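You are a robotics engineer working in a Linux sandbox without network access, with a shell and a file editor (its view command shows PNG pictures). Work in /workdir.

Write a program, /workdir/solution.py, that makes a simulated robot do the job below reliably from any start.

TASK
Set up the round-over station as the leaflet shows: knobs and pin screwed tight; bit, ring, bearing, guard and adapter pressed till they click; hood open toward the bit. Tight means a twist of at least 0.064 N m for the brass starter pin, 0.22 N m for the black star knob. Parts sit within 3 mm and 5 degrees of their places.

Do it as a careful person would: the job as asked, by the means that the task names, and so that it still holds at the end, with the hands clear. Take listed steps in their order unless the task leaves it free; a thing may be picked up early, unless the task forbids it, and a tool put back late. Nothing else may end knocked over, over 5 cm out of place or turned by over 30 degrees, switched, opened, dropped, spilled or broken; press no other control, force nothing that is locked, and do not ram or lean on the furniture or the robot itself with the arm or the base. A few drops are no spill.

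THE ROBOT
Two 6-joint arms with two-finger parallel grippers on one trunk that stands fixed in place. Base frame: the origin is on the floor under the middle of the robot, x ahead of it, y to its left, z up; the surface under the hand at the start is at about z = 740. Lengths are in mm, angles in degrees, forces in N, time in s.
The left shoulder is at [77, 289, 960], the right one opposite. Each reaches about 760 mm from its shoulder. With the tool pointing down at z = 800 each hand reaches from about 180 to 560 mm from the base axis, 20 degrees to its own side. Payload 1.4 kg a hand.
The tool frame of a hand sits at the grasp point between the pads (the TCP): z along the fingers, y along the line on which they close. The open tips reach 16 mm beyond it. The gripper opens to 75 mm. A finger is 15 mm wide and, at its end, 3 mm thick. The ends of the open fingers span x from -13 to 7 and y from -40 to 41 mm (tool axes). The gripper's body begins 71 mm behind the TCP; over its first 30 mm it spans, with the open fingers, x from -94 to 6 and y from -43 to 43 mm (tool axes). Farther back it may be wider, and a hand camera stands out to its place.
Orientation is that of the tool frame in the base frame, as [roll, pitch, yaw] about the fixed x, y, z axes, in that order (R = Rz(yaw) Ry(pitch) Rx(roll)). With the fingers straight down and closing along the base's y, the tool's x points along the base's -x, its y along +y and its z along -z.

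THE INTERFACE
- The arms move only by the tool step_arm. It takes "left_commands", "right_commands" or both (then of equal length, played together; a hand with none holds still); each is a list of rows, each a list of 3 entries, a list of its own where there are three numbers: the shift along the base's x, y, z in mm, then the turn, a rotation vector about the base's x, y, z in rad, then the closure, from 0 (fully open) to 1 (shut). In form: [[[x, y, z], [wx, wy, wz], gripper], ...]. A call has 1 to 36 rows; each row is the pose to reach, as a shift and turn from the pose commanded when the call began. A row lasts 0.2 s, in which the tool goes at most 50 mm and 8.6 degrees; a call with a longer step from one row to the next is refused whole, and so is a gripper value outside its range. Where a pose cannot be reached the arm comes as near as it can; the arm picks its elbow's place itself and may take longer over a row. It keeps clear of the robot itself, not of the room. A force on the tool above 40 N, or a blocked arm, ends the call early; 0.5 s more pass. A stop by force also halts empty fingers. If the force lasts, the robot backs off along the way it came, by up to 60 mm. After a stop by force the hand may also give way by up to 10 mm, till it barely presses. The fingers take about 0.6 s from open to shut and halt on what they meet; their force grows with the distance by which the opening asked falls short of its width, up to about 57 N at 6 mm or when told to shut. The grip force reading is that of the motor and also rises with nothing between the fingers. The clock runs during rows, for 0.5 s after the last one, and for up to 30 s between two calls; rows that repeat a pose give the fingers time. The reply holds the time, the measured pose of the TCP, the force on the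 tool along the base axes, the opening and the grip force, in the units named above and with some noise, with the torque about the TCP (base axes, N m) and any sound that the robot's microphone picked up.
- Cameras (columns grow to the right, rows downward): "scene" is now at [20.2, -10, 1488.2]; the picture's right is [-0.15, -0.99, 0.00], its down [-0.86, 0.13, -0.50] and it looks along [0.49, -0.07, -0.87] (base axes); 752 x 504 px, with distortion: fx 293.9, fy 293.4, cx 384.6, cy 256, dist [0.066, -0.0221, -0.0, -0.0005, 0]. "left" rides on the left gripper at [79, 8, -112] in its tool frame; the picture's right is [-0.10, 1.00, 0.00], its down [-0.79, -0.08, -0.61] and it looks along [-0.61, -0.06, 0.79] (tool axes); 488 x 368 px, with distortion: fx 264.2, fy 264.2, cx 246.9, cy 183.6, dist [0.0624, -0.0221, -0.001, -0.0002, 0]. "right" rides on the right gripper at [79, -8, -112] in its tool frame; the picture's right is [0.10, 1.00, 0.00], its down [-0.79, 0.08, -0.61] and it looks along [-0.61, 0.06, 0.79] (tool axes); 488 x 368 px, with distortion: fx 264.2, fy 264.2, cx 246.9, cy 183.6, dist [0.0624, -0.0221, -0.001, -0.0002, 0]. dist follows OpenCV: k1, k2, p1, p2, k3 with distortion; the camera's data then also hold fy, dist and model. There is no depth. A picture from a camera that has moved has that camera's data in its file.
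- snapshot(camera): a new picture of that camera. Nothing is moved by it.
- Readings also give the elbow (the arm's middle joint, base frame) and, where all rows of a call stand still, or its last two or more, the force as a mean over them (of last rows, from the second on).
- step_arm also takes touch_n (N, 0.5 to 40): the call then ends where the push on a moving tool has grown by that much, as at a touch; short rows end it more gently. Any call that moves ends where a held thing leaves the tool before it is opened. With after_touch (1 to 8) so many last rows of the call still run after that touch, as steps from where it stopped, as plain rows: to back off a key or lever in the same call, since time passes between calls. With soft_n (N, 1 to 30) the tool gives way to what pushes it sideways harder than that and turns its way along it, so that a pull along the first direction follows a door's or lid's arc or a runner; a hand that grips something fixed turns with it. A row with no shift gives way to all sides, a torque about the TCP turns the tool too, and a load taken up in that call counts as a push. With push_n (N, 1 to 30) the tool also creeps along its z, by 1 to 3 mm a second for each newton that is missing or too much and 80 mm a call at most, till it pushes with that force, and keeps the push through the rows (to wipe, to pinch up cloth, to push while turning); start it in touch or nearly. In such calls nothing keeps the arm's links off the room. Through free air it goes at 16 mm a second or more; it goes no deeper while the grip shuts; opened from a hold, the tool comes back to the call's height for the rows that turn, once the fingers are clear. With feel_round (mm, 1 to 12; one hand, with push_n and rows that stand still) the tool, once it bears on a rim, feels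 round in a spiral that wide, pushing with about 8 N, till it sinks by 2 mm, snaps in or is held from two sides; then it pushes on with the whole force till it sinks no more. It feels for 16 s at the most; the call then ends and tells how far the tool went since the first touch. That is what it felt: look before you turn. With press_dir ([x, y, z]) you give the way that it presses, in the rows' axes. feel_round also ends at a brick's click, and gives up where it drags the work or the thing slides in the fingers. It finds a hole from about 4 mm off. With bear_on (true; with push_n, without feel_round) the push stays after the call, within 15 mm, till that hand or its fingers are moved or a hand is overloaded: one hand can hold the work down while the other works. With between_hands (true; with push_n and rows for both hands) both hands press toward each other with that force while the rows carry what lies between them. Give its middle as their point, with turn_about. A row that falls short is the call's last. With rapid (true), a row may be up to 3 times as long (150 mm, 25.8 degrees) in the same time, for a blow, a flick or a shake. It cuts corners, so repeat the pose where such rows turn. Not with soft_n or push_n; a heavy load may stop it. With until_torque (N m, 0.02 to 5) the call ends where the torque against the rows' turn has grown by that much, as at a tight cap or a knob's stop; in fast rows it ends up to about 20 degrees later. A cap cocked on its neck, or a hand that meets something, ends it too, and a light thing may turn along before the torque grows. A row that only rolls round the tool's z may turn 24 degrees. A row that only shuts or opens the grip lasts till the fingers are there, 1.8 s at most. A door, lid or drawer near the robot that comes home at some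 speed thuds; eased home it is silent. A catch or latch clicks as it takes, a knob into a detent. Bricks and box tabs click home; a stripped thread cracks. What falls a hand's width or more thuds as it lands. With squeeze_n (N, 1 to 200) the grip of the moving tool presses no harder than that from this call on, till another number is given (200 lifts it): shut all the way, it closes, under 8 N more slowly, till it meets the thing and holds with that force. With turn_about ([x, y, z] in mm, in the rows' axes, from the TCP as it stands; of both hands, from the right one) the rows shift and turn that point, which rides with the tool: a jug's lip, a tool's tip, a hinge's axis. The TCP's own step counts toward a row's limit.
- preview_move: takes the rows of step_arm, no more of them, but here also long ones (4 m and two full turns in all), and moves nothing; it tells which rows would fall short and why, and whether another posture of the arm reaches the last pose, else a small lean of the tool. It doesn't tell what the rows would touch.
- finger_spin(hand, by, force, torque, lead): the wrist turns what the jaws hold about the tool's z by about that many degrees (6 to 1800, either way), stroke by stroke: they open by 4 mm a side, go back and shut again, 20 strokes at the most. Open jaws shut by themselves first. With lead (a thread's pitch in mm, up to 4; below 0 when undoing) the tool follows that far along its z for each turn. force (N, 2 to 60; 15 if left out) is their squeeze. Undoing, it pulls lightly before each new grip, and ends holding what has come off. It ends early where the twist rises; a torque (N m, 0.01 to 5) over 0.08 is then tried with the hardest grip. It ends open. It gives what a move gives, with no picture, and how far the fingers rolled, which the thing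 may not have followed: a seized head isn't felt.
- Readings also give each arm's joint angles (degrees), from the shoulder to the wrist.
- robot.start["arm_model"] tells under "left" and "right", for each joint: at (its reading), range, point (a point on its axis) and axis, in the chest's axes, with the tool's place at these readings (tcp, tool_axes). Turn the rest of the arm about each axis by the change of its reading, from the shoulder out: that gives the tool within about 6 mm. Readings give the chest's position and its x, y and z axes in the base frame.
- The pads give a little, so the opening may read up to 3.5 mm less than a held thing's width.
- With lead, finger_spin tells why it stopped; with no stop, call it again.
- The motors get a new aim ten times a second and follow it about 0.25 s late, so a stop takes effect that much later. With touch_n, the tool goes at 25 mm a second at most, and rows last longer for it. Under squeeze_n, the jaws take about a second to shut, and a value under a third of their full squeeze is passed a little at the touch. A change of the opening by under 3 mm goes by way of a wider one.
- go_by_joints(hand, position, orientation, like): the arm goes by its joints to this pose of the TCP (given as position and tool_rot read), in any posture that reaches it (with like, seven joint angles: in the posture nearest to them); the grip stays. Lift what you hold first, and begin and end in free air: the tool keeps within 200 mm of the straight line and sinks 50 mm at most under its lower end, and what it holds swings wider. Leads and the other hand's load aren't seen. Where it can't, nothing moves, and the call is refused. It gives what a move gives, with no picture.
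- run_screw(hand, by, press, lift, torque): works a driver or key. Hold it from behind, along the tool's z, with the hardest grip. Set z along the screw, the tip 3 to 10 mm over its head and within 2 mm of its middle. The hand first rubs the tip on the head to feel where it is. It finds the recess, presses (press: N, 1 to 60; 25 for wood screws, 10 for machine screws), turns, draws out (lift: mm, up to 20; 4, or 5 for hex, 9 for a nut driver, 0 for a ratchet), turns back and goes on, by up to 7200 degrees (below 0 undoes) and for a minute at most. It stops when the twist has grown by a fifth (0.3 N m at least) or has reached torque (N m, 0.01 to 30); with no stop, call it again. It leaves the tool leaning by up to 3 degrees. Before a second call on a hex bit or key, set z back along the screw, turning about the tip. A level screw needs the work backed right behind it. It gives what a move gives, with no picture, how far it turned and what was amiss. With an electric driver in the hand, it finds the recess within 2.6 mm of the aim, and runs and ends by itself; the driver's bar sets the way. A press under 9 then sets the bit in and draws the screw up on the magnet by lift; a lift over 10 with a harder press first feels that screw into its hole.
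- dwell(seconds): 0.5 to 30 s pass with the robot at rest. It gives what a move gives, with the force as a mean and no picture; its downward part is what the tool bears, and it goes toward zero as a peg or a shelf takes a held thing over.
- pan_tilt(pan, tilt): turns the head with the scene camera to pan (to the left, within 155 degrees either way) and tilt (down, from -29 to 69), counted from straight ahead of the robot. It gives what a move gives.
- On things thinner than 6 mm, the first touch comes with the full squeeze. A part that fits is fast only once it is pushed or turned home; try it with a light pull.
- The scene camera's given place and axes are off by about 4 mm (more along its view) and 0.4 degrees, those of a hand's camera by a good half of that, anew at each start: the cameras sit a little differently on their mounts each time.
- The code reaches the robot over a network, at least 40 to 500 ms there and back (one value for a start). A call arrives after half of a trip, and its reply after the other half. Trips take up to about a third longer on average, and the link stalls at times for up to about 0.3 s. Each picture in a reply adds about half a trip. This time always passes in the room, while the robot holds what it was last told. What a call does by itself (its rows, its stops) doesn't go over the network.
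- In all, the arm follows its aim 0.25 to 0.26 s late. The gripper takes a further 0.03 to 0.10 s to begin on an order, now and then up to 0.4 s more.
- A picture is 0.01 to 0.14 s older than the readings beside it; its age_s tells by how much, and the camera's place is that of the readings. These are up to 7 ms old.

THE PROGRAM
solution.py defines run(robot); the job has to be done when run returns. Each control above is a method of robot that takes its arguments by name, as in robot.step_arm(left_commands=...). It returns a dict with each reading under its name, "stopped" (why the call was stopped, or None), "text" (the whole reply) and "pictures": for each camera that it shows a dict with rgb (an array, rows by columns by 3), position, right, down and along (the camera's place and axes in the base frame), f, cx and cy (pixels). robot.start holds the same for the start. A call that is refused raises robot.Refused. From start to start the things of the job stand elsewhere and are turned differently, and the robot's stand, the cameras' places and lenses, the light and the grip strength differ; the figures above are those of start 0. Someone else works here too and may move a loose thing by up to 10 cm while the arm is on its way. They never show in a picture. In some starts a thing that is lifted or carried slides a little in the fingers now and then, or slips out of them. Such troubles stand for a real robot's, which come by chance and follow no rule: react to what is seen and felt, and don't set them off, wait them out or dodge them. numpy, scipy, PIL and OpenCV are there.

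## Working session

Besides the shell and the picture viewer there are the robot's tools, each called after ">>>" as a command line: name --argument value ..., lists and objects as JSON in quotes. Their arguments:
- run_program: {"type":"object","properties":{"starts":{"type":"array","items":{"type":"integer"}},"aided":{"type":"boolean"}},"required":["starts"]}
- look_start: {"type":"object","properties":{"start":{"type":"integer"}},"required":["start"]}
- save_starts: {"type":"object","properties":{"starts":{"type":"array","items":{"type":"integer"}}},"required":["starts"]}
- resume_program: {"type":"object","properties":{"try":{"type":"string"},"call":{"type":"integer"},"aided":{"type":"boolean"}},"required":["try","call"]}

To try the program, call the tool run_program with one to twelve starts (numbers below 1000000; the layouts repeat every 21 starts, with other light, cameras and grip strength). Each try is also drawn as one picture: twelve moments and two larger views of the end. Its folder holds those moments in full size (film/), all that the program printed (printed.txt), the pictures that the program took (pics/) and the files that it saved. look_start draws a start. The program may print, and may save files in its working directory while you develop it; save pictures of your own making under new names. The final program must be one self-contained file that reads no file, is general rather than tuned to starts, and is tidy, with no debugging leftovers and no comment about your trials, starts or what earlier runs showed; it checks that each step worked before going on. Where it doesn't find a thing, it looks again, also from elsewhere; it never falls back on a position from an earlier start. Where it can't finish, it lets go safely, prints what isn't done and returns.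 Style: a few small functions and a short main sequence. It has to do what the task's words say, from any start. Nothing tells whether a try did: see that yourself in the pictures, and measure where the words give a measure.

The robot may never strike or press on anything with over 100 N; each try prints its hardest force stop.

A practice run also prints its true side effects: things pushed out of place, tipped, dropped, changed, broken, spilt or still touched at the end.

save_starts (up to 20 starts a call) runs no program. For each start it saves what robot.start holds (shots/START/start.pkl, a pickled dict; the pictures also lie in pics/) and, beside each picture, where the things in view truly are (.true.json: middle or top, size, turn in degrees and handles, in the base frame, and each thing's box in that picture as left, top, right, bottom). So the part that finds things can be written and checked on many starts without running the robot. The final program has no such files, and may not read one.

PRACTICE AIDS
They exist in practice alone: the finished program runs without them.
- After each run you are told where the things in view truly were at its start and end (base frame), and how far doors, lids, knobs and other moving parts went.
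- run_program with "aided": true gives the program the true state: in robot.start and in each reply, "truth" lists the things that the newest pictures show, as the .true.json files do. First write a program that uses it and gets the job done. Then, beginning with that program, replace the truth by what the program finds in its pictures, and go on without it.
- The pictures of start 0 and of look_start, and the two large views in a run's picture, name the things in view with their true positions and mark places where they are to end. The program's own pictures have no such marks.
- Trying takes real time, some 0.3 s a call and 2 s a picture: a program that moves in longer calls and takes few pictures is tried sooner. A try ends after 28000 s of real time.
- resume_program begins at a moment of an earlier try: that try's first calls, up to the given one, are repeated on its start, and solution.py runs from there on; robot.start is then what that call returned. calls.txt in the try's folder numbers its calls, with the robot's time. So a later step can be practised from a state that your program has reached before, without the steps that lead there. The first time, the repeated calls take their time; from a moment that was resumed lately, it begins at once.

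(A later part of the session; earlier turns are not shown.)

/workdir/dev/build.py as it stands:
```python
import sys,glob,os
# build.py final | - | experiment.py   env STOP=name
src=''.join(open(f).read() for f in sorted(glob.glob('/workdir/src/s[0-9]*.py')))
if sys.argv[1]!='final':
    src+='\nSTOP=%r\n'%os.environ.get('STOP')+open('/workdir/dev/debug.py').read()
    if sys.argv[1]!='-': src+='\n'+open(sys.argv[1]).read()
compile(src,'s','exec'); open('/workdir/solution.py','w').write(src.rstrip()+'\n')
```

```bash
cd /workdir; cat src/s3_world.py
```

```text
# ---------------------------------------------------------------- what is known of the room

def doubt(across, up, tilt, yaw):
    """Standard deviations of a pose, from mm and degrees."""
    return np.array([across, across, up, tilt * DEG, tilt * DEG, yaw * DEG])


SLACK = doubt(.6, .6, .15, .15)
STANDING, LYING, SEATED = doubt(10, .3, .1, 7), doubt(8, 1, 4, 8), doubt(.25, .25, .3, .6)
NUDGED, SLID, LEANING = doubt(4, 1, 1, 4), doubt(3, 3, 6, 3), doubt(4, 3, 12, 8)
SEEN = .45


class World:
    """Kalman filter. A frame rests on its parent: the base (None), a thing or a hand."""

    def __init__(self):
        self.x, self.P = np.zeros(0), np.zeros((0, 0))
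        self.slots, self.rest, self.parent, self.spin = {}, {}, {}, {}
        self.read, self.basis, self.opening = {}, {}, {}
        self.things = []
        for hand in HANDS:
            self.forget(hand + " arm", ARM_DOUBT)
            self.forget(hand + " slack", SLACK)
        self.put("table", None, at(z=TABLE), np.zeros(6))
        self.put("stand", None, at(), np.zeros(6))

    def saved(self):
        return {key: value.copy() for key, value in vars(self).items()}

    def restore(self, state):
        self.__dict__ = {key: value.copy() for key, value in state.items()}

    def forget(self, key, sigma):
        if key not in self.slots:
            self.slots[key] = len(self.x) + np.arange(len(sigma))
            self.x, self.P = np.pad(self.x, (0, len(sigma))), np.pad(self.P, (0, len(sigma)))
        i = self.slots[key]
        self.x[i] = self.P[i] = self.P[:, i] = 0
        self.loosen(key, sigma)

    def loosen(self, key, sigma):
        """Add doubt; that about a thing counts along the base axes."""
        i = self.slots[key]
        axes = np.kron(np.eye(2), self.pose(key)[:3, :3]) if key in self.things else np.eye(len(i))
        self.P[np.ix_(i, i)] += axes.T * np.square(sigma) @ axes

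    def put(self, name, parent, rest, sigma):
        self.parent[name], self.rest[name] = parent, rest
        if kind_of(name) in SHAPES and name not in self.things:
            self.things.append(name)
        self.forget(name, sigma)

    def attach(self, name, parent, sigma):
        """Leave a thing where it is, and let it follow another frame from now on."""
        self.put(name, parent, inv(self.pose(parent)) @ self.pose(name), sigma)

    def respin(self, name, angle, sigma):
        """Turn a round part's model within its frame."""
        self.spin[name] = self.spin.get(name, 0) + angle
        self.loosen(name, sigma)

    def may_tip(self, name, sigma):
        """Add the doubt that a held part has turned between the pads."""
        i, pads = self.slots[name], self.pose(self.parent[name]) @ at(z=9)
        twist = adjoint(inv(self.pose(name)) @ pads)[:, 4] * sigma
        self.P[np.ix_(i, i)] += np.outer(twist, twist)

    def note_arm(self, hand, read, q):
        if hand in self.read:
            kept = np.exp(-distance(self.read[hand], read, 200) / 150)
            i = self.slots[hand + " slack"]
            self.x[i] *= kept
            self.P[i] *= kept
            self.P[:, i] *= kept
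            self.loosen(hand + " slack", SLACK * np.sqrt(1 - kept ** 2))
        self.read[hand], self.basis[hand] = read, error_basis(hand, q)

    def arm_error(self, hand, basis):
        return basis @ self.x[self.slots[hand + " arm"]] + self.x[self.slots[hand + " slack"]]

    def pose(self, name):
        if name is None:
            return np.eye(4)
        if name in HANDS:
            return moved(self.read[name], self.arm_error(name, self.basis[name]))
        return self.pose(self.parent[name]) @ self.rest[name] @ pose(*np.split(self.x[self.slots[name]], 2))

    def jacobian(self, name):
        """The twist of a frame about the base's origin for each entry of the state."""
        if name is None:
            return np.zeros((6, len(self.x)))
        if name in HANDS:
            J, about = self.jacobian(None), adjoint(at(*self.pose(name)[:3, 3]))
            J[:, self.slots[name + " arm"]], J[:, self.slots[name + " slack"]] = about @ self.basis[name], about
            return J
        J = self.jacobian(self.parent[name])
        J[:, self.slots[name]] = adjoint(self.pose(name))
        return J

    def family(self, name):
        """A thing and all that rests on it."""
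        return [name] + [n for child in self.things if self.parent[child] == name for n in self.family(child)]

    def root(self, name):
        return self.root(self.parent[name]) if self.parent[name] in self.things else name

    def pieces(self, name):
        """The solids of a thing or of a hand's fingers, with their poses."""
        T = self.pose(name)
        if name in HANDS:
            return [(T @ at(y=side * self.opening[name] / 2), FINGERS[side]) for side in (-1, 1)]
        return [(T @ at(yaw=self.spin.get(name, 0)), SHAPES[kind_of(name)])]

    def scene(self, without=()):
        palms = [(self.pose(hand), SHAPES["palm"]) for hand in HANDS if hand not in without]
        return palms + [p for name in (*self.things, *HANDS) if name not in without for p in self.pieces(name)]


def cast(pieces, eye, rays):
    """Distance, colour and upward part of the normal where each ray first meets a solid."""
    depth, colour, up = np.full(len(rays), np.inf), np.full((len(rays), 3), np.nan), np.zeros(len(rays))
    for T, solids in pieces:
        start, ways = carry(inv(T), eye), rays @ T[:3, :3]
        for solid in solids:
            centre = solid.middle - start
            k = np.flatnonzero(centre @ centre - (ways @ centre) ** 2 < solid.radius ** 2)
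            if not len(k):
                continue
            normals = solid.planes[:, :3]
            closing = ways[k] @ normals.T + 1e-9
            reach = -(normals @ start + solid.planes[:, 3]) / closing
            entries = np.where(closing < 0, reach, -np.inf)
            enter, leave = entries.max(1), np.where(closing > 0, reach, np.inf).min(1)
            rising = (normals @ T[2, :3])[entries.argmax(1)]
            for x, y, r in solid.bores:
                flat = ways[k, :2]
                off = start[:2] + flat * enter[:, None] - (x, y)
                a, b, c = (flat * flat).sum(1) + 1e-12, (off * flat).sum(1), (off * off).sum(1) - r * r
                enter = np.where(c < 0, enter + (np.sqrt(np.maximum(b * b - a * c, 0)) - b) / a, enter)
                rising = np.where(c < 0, 0, rising)
            hit = (0 < enter) & (enter < np.minimum(leave, depth[k]))
            depth[k[hit]], colour[k[hit]], up[k[hit]] = enter[hit], solid.colour, rising[hit]
    return depth, colour, up


def clearance(pieces, points):
    """How far each point stays from the solids at least, up to 40 mm."""
    gaps = np.full(len(points), 40.0)
    for T, solids in pieces:
        corners, local = np.vstack([solid.corners for solid in solids]), carry(inv(T), points)
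        near = np.flatnonzero(((local > corners.min(0) - 40) & (local < corners.max(0) + 40)).all(1))
        for solid in solids if len(near) else ():
            k = near[((local[near] - solid.middle) ** 2).sum(1) < (solid.radius + 40) ** 2]
            outside = (local[k] @ solid.planes[:, :3].T + solid.planes[:, 3]).max(1)
            for x, y, r in solid.bores:
                outside = np.maximum(outside, r - norm(local[k, :2] - (x, y), axis=1))
            gaps[k] = np.minimum(gaps[k], outside)
    return gaps


def gaps_at(pieces, poses, points, margins=0):
    """The clearance of a body with these points, at each of some poses."""
    placed = points @ poses[:, :3, :3].transpose(0, 2, 1) + poses[:, None, :3, 3]
    return (clearance(pieces, placed.reshape(-1, 3)).reshape(len(poses), len(points)) - margins).min(1)


# ---------------------------------------------------------------- pictures

def camera_pose(picture):
    axes = np.array([picture["right"], picture["down"], picture["along"]]).T
    return pose(picture["position"], Rotation.from_matrix(axes).as_rotvec())


class Picture:
    def __init__(self, data, camera):
        self.frame, self.rgb, self.fields = camera + " camera", data["rgb"].astype(np.float32), {}
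        self.size = np.array(self.rgb.shape[1::-1])
        self.f, self.c = np.array([data["f"], data["fy"]]), np.array([data["cx"], data["cy"]])
        self.dist = np.array(data["dist"], float)
        smooth = cv2.GaussianBlur(self.rgb, (0, 0), .7)
        gx, gy = cv2.Sobel(smooth, -1, 1, 0, scale=.25), cv2.Sobel(smooth, -1, 0, 1, scale=.25)
        scale = 1 / (np.sqrt((gx * gx + gy * gy).sum(2, keepdims=True)) + 20)
        gx, gy = gx * scale, gy * scale
        self.gradients = np.dstack([gx, gy, (gx * gx - gy * gy).sum(2), 2 * (gx * gy).sum(2)])

    def pixels(self, points):
        """Where points in the camera's frame show."""
        z = np.maximum(points[..., 2], 1e-3)
        x, y = np.clip(points[..., 0] / z, -1.7, 1.7), np.clip(points[..., 1] / z, -1.2, 1.2)
        k1, k2, p1, p2, k3 = self.dist
        r = x * x + y * y
        gain = 1 + r * (k1 + r * (k2 + r * k3)) + 2 * (p1 * y + p2 * x)
        return np.stack([x * gain + p2 * r, y * gain + p1 * r], -1) * self.f + self.c

    def rays(self, pixels):
        K = np.array([[self.f[0], 0, self.c[0]], [0, self.f[1], self.c[1]], [0, 0, 1]])
        flat = cv2.undistortPoints(pixels.reshape(-1, 1, 2), K, self.dist).reshape(-1, 2)
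        return unit(np.c_[flat, np.ones(len(flat))])

    def inside(self, pixels):
        return ((pixels > 3) & (pixels < self.size - 4)).all(-1)

    def response(self, pixels, edges, blur):
        """How well the picture's gradients suit the edges, for each set of pixel places."""
        if blur not in self.fields:
            field = cv2.GaussianBlur(self.gradients, (0, 0), blur) * np.sqrt(1 + blur ** 2 / 2, dtype=np.float32)
            field[[0, -1]] = field[:, [0, -1]] = 0
            self.fields[blur] = field.reshape(-1, 8)
        u, v = np.clip(pixels + .5, 0, self.size - 1).astype(np.int32).T
        n, step = edges.normals, edges.steps
        plain = np.where(step.any(1), .3, 1)
        wanted = np.c_[step * n[:, :1], step * n[:, 1:], plain * (n[:, 0] ** 2 - n[:, 1] ** 2), plain * 2 * n.prod(1)]
        found = self.fields[blur].take((v * self.size[0] + u).T, axis=0)
        return found.reshape(len(found), -1) @ wanted.astype(np.float32).ravel()

    def profiles(self, edges, reach):
        """The contrast across each edge, in steps of half a pixel."""
        offsets = np.arange(-reach - 1, reach + 1.1, .5)
        along = edges.normals[:, ::-1] * (1, -1)
        across = edges.pixels[:, None] + offsets[:, None] * edges.normals[:, None]
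        rgb = sum(cv2.remap(self.rgb, (across + k * along[:, None]).astype(np.float32), None, cv2.INTER_CUBIC,
                            borderMode=cv2.BORDER_REPLICATE) for k in (-.8, 0, .8)) / 3
        change = (rgb[:, 4:] + rgb[:, 3:-1] - rgb[:, :-4] - rgb[:, 1:-3]) / 3
        size, agreed = norm(change, axis=2), np.einsum("nsc,nc->ns", change, edges.steps)
        agreed = np.maximum(agreed, 0) * np.clip(1.4 * agreed / (size + 1e-6), 0, 1)
        return np.where(edges.steps.any(1)[:, None], agreed, size), offsets[2:-2]


def nearest_peaks(profiles, offsets, expected, width):
    """For each edge, the offset and weight of the clearest contrast near the expected offset."""
    middle = profiles[:, 1:-1]
    peak = (middle >= profiles[:, :-2]) & (middle > profiles[:, 2:]) & (middle > 4)
    worth = peak * middle / (middle + 15) * np.exp(-.5 * ((offsets[1:-1] - expected[:, None]) / width) ** 2)
    i, j = np.arange(len(worth)), worth.argmax(1)
    a, b, c = profiles[i, j], profiles[i, j + 1], profiles[i, j + 2]
    found = worth[i, j] > 0
    return found * (offsets[j + 1] + .25 * (a - c) / np.minimum(a - 2 * b + c, -1e-6)), found * b / (b + 15)


class Edges:
    """The edge samples of some things that a picture should show."""

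    def __init__(self, world, picture, names, blockers, most=2000):
        camera = world.pose(picture.frame)
        eye, into = camera[:3, 3], inv(camera)
        parts = [(i, into @ T, solid.edges_from(carry(inv(T), eye)))
                 for i, name in enumerate(names) for T, solids in world.pieces(name) for solid in solids]
        self.owners = np.concatenate([np.full(len(e), i) for i, _, e in parts])
        self.points = np.vstack([carry(T, e[:, :3]) for _, T, e in parts])
        ways = np.vstack([e[:, 3:] @ T[:3, :3].T for _, T, e in parts])
        self.pixels = picture.pixels(self.points)
        along = picture.pixels(self.points + .5 * ways) - self.pixels
        self.normals, self.steps = unit(along)[:, ::-1] * (1, -1), np.zeros_like(ways)
        depth = self.points[:, 2]
        self.keep((depth > 30) & picture.inside(self.pixels) & (norm(along, axis=1) * depth > .1 * picture.f[0]))
        self.thin(3 * most)
        if len(self.points):
            self.drop_hidden(picture, camera, blockers)
        self.thin(most)

    def keep(self, which):
        self.__dict__ = {key: value[which] for key, value in vars(self).items()}

    def thin(self, most):
        self.keep(np.random.default_rng(0).permutation(len(self.points))[:most])

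    def drop_hidden(self, picture, camera, blockers):
        """Also notes the change of colour across an edge, where the model can tell it."""
        beside = [picture.rays(self.pixels + k * self.normals) for k in (1.3, -1.3)]
        rays = np.vstack([unit(self.points), *beside]) @ camera[:3, :3].T
        depth, colour, up = (a.reshape(3, len(self.points), -1) for a in cast(blockers, camera[:3, 3], rays))
        lit = colour * (.8 + .2 * up)
        step = np.nan_to_num(lit[1] - lit[2]) * (colour[1] != colour[2]).any(1, keepdims=True)
        self.steps = unit(step) * (norm(step, axis=1, keepdims=True) > 35)
        self.keep((depth[..., 0] + [[1], [12], [12]] > norm(self.points, axis=1)).all(0))

    def flow(self, picture):
        """Pixel motion for a twist of the samples in the camera's frame."""
        x, y, z = self.points.T
        shift = np.moveaxis(np.array([[z, 0 * z, -x], [0 * z, z, -y]]) / z ** 2, 2, 0) * picture.f[:, None]
        return np.concatenate([shift, np.cross(self.points[:, None], shift)], axis=2)


# ---------------------------------------------------------------- fitting the models

def relative(world, picture, names):
    """The twists of things in the camera's frame for each entry of the state."""
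    into, own = adjoint(inv(world.pose(picture.frame))), world.jacobian(picture.frame)
    return np.vstack([into @ (world.jacobian(name) - own) for name in names])


def align(picture, edges, spread):
    """Random search for the twist, within its covariance, that lays the edges on the picture."""
    rng, flow = np.random.default_rng(0), edges.flow(picture)
    metric, firmness = np.einsum("nij,nik->jk", flow, flow) / len(flow), inv(spread)
    width = np.sqrt(np.trace(metric @ spread))
    if width < 1.2:
        return np.zeros(6)

    def draw(covariance, n):
        return rng.normal(size=(n, 6)) @ np.linalg.cholesky((covariance + covariance.T) / 2).T

    twists = draw(2 * spread, int(np.clip(300 * width, 800, 4000)))
    for blur in [b for b in (6, 4, 3, 2, 1.5) if b < width / 2] + [1.5, 1, 1]:
        places = edges.pixels + (twists @ flow.reshape(-1, 6).T).reshape(len(twists), -1, 2)
        worth = picture.response(places, edges, blur) - .3 * ((twists @ firmness) * twists).sum(1)
        best = twists[np.argsort(-worth)[:24]]
        steps = draw(inv(firmness + metric / blur ** 2), 600) * rng.uniform(.1, 1, (600, 1))
        twists = np.vstack([best, np.tile(best, (25, 1)) + steps])
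    return best[0]


def fit(world, picture, names, least=SEEN):
    """Fit things that move as one. Returns the share of their edges that show as the model says (nan: out of view).

    The filter takes the result in only if the share is at least `least`; else it is 0.
    """
    start = world.x.copy()
    edges = Edges(world, picture, names, world.scene(), 300)
    if len(edges.points) < 12:
        return np.nan
    G = relative(world, picture, names[:1])
    far = max(1, norm(edges.points.mean(0)) / 180)
    scatter = adjoint(at(*edges.points.mean(0))) * doubt(.06, .12 * far, .06, .06) * far ** 1.5
    spread = G @ world.P @ G.T + scatter @ scatter.T
    world.x += world.P @ G.T @ np.linalg.solve(spread, align(picture, edges, spread))
    for widths in ((2.5, 2, 1.5, 1), (1, .8, .7)):
        edges, G = Edges(world, picture, names, world.scene()), relative(world, picture, names)
        if len(edges.points) < 12:
            world.x = start
            return np.nan
        n = len(edges.points)
        A = np.zeros((n, len(names), 6))
        A[np.arange(n), edges.owners] = np.einsum("ni,nij->nj", edges.normals, edges.flow(picture))
        A = A.reshape(n, -1)
        spread = G @ world.P @ G.T + np.kron(np.eye(len(names)), scatter @ scatter.T)
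        profiles, offsets = picture.profiles(edges, 2 + int(2 * widths[0]))
        behind, twist = G @ (start - world.x), np.zeros(len(G))
        for width in widths:
            found, weight = nearest_peaks(profiles, offsets, A @ twist, width)
            weight *= np.where(edges.steps.any(1), 1, .6) / (1 + ((found - A @ twist) / (.7 * width)) ** 2) ** 2
            information = A.T @ (A * weight[:, None])
            gain = inv(np.eye(len(G)) + information @ spread)
            pull = gain @ A.T @ (weight * (found - A @ behind))
            twist = behind + spread @ pull
        world.x = start + world.P @ G.T @ pull
    met = (weight > 0) & (abs(found - A @ twist) < 1)
    if met.mean() < least:
        world.x = start
        return 0.0
    world.P -= world.P @ G.T @ gain @ information @ G @ world.P
    world.P = (world.P + world.P.T) / 2
    return met.mean()


def slips_past(world, name):
    """Whether a part that is held would lie beyond the pads."""
    hand = world.parent[name]
    if hand not in HANDS:
        return False
    jaws = np.array(list(product(range(-8, 6, 2), np.linspace(-.45, .45, 5) * world.opening[hand], range(0, 16, 2))))
    return clearance(world.pieces(name), carry(world.pose(hand), jaws)).min() > 1


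def best_fit(world, picture, names, enough, changes):
    """Fit; where the match is weak, try again after each of some changes to the world, and keep the best."""
    before, share = world.saved(), fit(world, picture, names)
    to_beat, after = share + .1, world.saved()
    for change in changes if share < enough else ():
        world.restore(before)
        change()
        other = fit(world, picture, names)
        if other > to_beat and not slips_past(world, names[0]):
            share, to_beat, after = other, other, world.saved()
    world.restore(after)
    return share


def second_thoughts(world, name):
    """Ways in which a thing may have moved: nudged, spun, or slid and tipped in the fingers."""
    T, hand, spins = world.pose(name), world.parent[name], degrees(0, {"bit": 160, "knob": 60}.get(kind_of(name), 0), 18)
    changes = [partial(world.respin, name, spin, SLID if hand in HANDS else NUDGED) for spin in spins]
    if hand in HANDS:
        pads = world.pose(hand) @ at(z=8)
        slips = [at(z=-slide) for slide in (7, 14, 21)]
        slips += [pads @ pose(turn=(0, tip, 0)) @ inv(pads) for tip in degrees(-36, 36, 18) if tip]
        changes += [partial(world.put, name, hand, inv(world.pose(hand)) @ slip @ T, SLID) for slip in slips]
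    return changes + [partial(world.loosen, name, LEANING)] * (hand not in HANDS)


# ---------------------------------------------------------------- searching a picture

def shade(rgb):
    """Hue and brightness, in units of their usual spread."""
    total = rgb.sum(-1, keepdims=True) + 30
    return np.concatenate([(rgb + 10) / total / .045, np.log(total) / .3], -1).astype(np.float32)


def alike(shades, colours):
    """The stronger a colour, the less its brightness counts."""
    off = shades - shade(colours)
    off[..., 3] /= np.maximum(1, 3.1 - 3 * colours.min(-1) / colours.max(-1))
    return (1 + np.square(off).sum(-1) / 6) ** -3


def rendered(world, picture, pieces, pixels):
    """The points, in the camera's frame, and the colours that the model shows at some pixels."""
    camera, rays = world.pose(picture.frame), picture.rays(pixels)
    depth, colour, _ = cast(pieces, camera[:3, 3], rays @ camera[:3, :3].T)
    return rays * depth[:, None], colour


def compare(world, picture):
    """Note the picture's shades without its colour cast, and how far the known things on the table account for each."""
    u, v = np.meshgrid(*[np.arange(.5, size, 2) for size in picture.size])
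    colours = rendered(world, picture, world.scene(), np.c_[u.ravel(), v.ravel()])[1].reshape(*u.shape, 3)
    colours, rgb = colours.repeat(2, 0).repeat(2, 1), cv2.blur(picture.rgb, (2, 2))
    picture.shades = shade(rgb / np.nanmedian((rgb / colours).reshape(-1, 3), axis=0))
    nearby = [np.roll(colours, shift, (0, 1)) for shift in ((0, 0), (-4, 0), (4, 0), (0, -4), (0, 4))]
    picture.known = np.max([np.nan_to_num(alike(picture.shades, near)) * (near != SLATE).any(2) for near in nearby], 0)


def likeness(picture, points, colours):
    """How much better these colours suit each set of points than those of the known things do; metal may have any."""
    u, v = np.moveaxis(np.clip(picture.pixels(points) + .5, 0, picture.size - 1).astype(np.int32), -1, 0)
    gain = np.nan_to_num(alike(picture.shades[v, u], colours), nan=.4) - .8 * picture.known[v, u]
    return np.maximum(gain.mean(-1), 0)


def looks_of(world, picture, name, others, most):
    """A thing's visible edges, and points on its visible faces with their colours."""
    own = [piece for member in world.family(name) for piece in world.pieces(member)]
    edges = Edges(world, picture, world.family(name), own + others, most)
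    if len(edges.points) < 20:
        return edges, [], []
    pixels = np.array(list(product(*np.linspace(edges.pixels.min(0), edges.pixels.max(0), int(most ** .5)).T)))
    (points, colours), behind = (rendered(world, picture, pieces, pixels) for pieces in (own, others))
    shown = points[:, 2] < behind[0][:, 2]
    return edges, points[shown], colours[shown]


def evidence(world, picture, name):
    """How many of a thing's edges show sharply in the picture, their share, and how far its colours match."""
    edges, points, colours = looks_of(world, picture, name, world.scene(world.family(name)), 900)
    if not len(points):
        return 0, 0, 0
    edges.keep(np.unique((edges.pixels / 3).round(), axis=0, return_index=True)[1])
    edges.steps *= 0
    profiles, offsets = picture.profiles(edges, 4)
    sharp = profiles[:, abs(offsets) <= 1].max(1) - np.median(profiles, 1) > 3.5
    return sharp.sum(), sharp.mean(), likeness(picture, points, colours)


def supports(world, name):
    """All that a thing may rest on."""
    return world.scene([*world.family(name), *HANDS, "leaflet", "other leaflet"])


def surface(world, name, places):
    """The points that a thing would land on from above at these places."""
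    sky = np.array([400, 0, 1e6])
    rays = unit(np.c_[places, np.full(len(places), TABLE)] - sky)
    depth = cast(supports(world, name), sky, rays)[0]
    return sky + rays * np.minimum(depth, sky[2] - TABLE + 1)[:, None]


def candidates(world, picture, name, area, poses):
    """The likeliest places of a thing that rests in one of these poses. The area also gives their greatest height."""
    camera, found, kept = world.pose(picture.frame), [], []
    xs, ys = np.arange(*area[:2], 6), np.arange(*area[2:4], 6)
    spots = surface(world, name, list(product(xs, ys)))
    spots[:, 2] = grey_closing(spots[:, 2].reshape(len(xs), -1), 4).ravel()
    spots = spots[picture.inside(picture.pixels(carry(inv(camera), spots))) & (spots[:, 2] < area[4])]
    if not len(spots):
        return []
    middle = spots[norm(spots - spots.mean(0), axis=1).argmin()]
    blur = np.clip(round(6 * picture.f[0] / norm(middle - camera[:3, 3])), 2, 6)
    shifts = ((spots - middle) @ camera[:3, :3])[:, None].astype(np.float32)
    for stance in poses:
        world.put(name, None, at(*middle) @ stance, STANDING)
        edges, points, colours = looks_of(world, picture, name, world.pieces("table"), 90)
        if len(points):
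            worth = np.concatenate([picture.response(picture.pixels(edges.points + part), edges, blur)
                                    * likeness(picture, points + part, colours) ** 2
                                    for part in np.array_split(shifts, 1 + len(shifts) // 500)]) / len(edges.points)
            found += [(worth[i], at(*spots[i]) @ stance) for i in np.argsort(-worth)[:20]]
    for _, T in sorted(found, key=lambda pair: -pair[0]):
        if len(kept) < 10 and all(distance(T, other, 60) > 20 for other in kept):
            kept.append(T)
    return kept


Trial = namedtuple("Trial", "worth share fair pose world")


def try_pose(world, picture, name, T, sigma):
    """Fit a thing from a guess, and weigh what speaks for it there. It has to rest on something."""
    before = world.saved()
    world.put(name, None, T, sigma)
    fit(world, picture, world.family(name), 0)
    count, share, colour = evidence(world, picture, name)
    gap = abs(clearance(supports(world, name), carry(world.pose(name), thing_points(name))).min())
    worth = count * share ** 3 * colour / (1 + (gap / 6) ** 2) * (.85 if sigma is LEANING else 1)
    least = .3 if name == "pin" else .12  # the bit passes for a faint pin
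    trial = Trial(worth, share, share > .68 and colour > least and gap < 6, world.pose(name), world.saved())
    world.restore(before)
    return trial


def tumbled(world, picture, name, T, rng):
    """A part's pose turned at random, and moved along the line of sight until it rests on something."""
    turn, centre = rng.normal(size=3) * (18, 18, 50 if kind_of(name) in ROUND else 18) * DEG, at(*centre_of(name))
    T = T @ centre @ at(yaw=turn[2]) @ pose(turn=(*turn[:2], 0)) @ inv(centre)
    ray = unit((T @ centre)[:3, 3] - world.pose(picture.frame)[:3, 3])
    poses = np.array([at(*ray * depth) @ T for depth in range(-20, 21, 2)])
    return poses[(gaps_at(supports(world, name), poses, thing_points(name)) < .7).argmax()]


def search(world, picture, name, area, poses, guesses=(), tumbles=0):
    """Look for a thing all over an area, and at some guessed poses. Returns whether it was found.

    Unless one fits very well, the best ones are also tried tumbled: a part may lean on another.
    """
    before, rng = world.saved(), np.random.default_rng(0)
    world.put(name, None, at(z=NOWHERE), STANDING)
    world.spin[name] = 0
    compare(world, picture)
    trials = [try_pose(world, picture, name, T, STANDING if tilt_of(T) < DEG else LYING)
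              for T in (*guesses, *candidates(world, picture, name, area, poses))]
    for i in range(tumbles):
        trials.sort(key=lambda trial: -trial.worth)
        if trials[0].share < .95:
            T = tumbled(world, picture, name, trials[i % 3 * (2 * i < tumbles)].pose, rng)
            trials.append(try_pose(world, picture, name, T, LEANING))
    fair = [trial for trial in trials if trial.fair]
    world.restore(max(fair, key=lambda trial: trial.worth).world if fair else before)
    return bool(fair)
```

```bash
cd /workdir/dev; python3 build.py -; cp -r ../src src_v9
```

```text
(no output)
```

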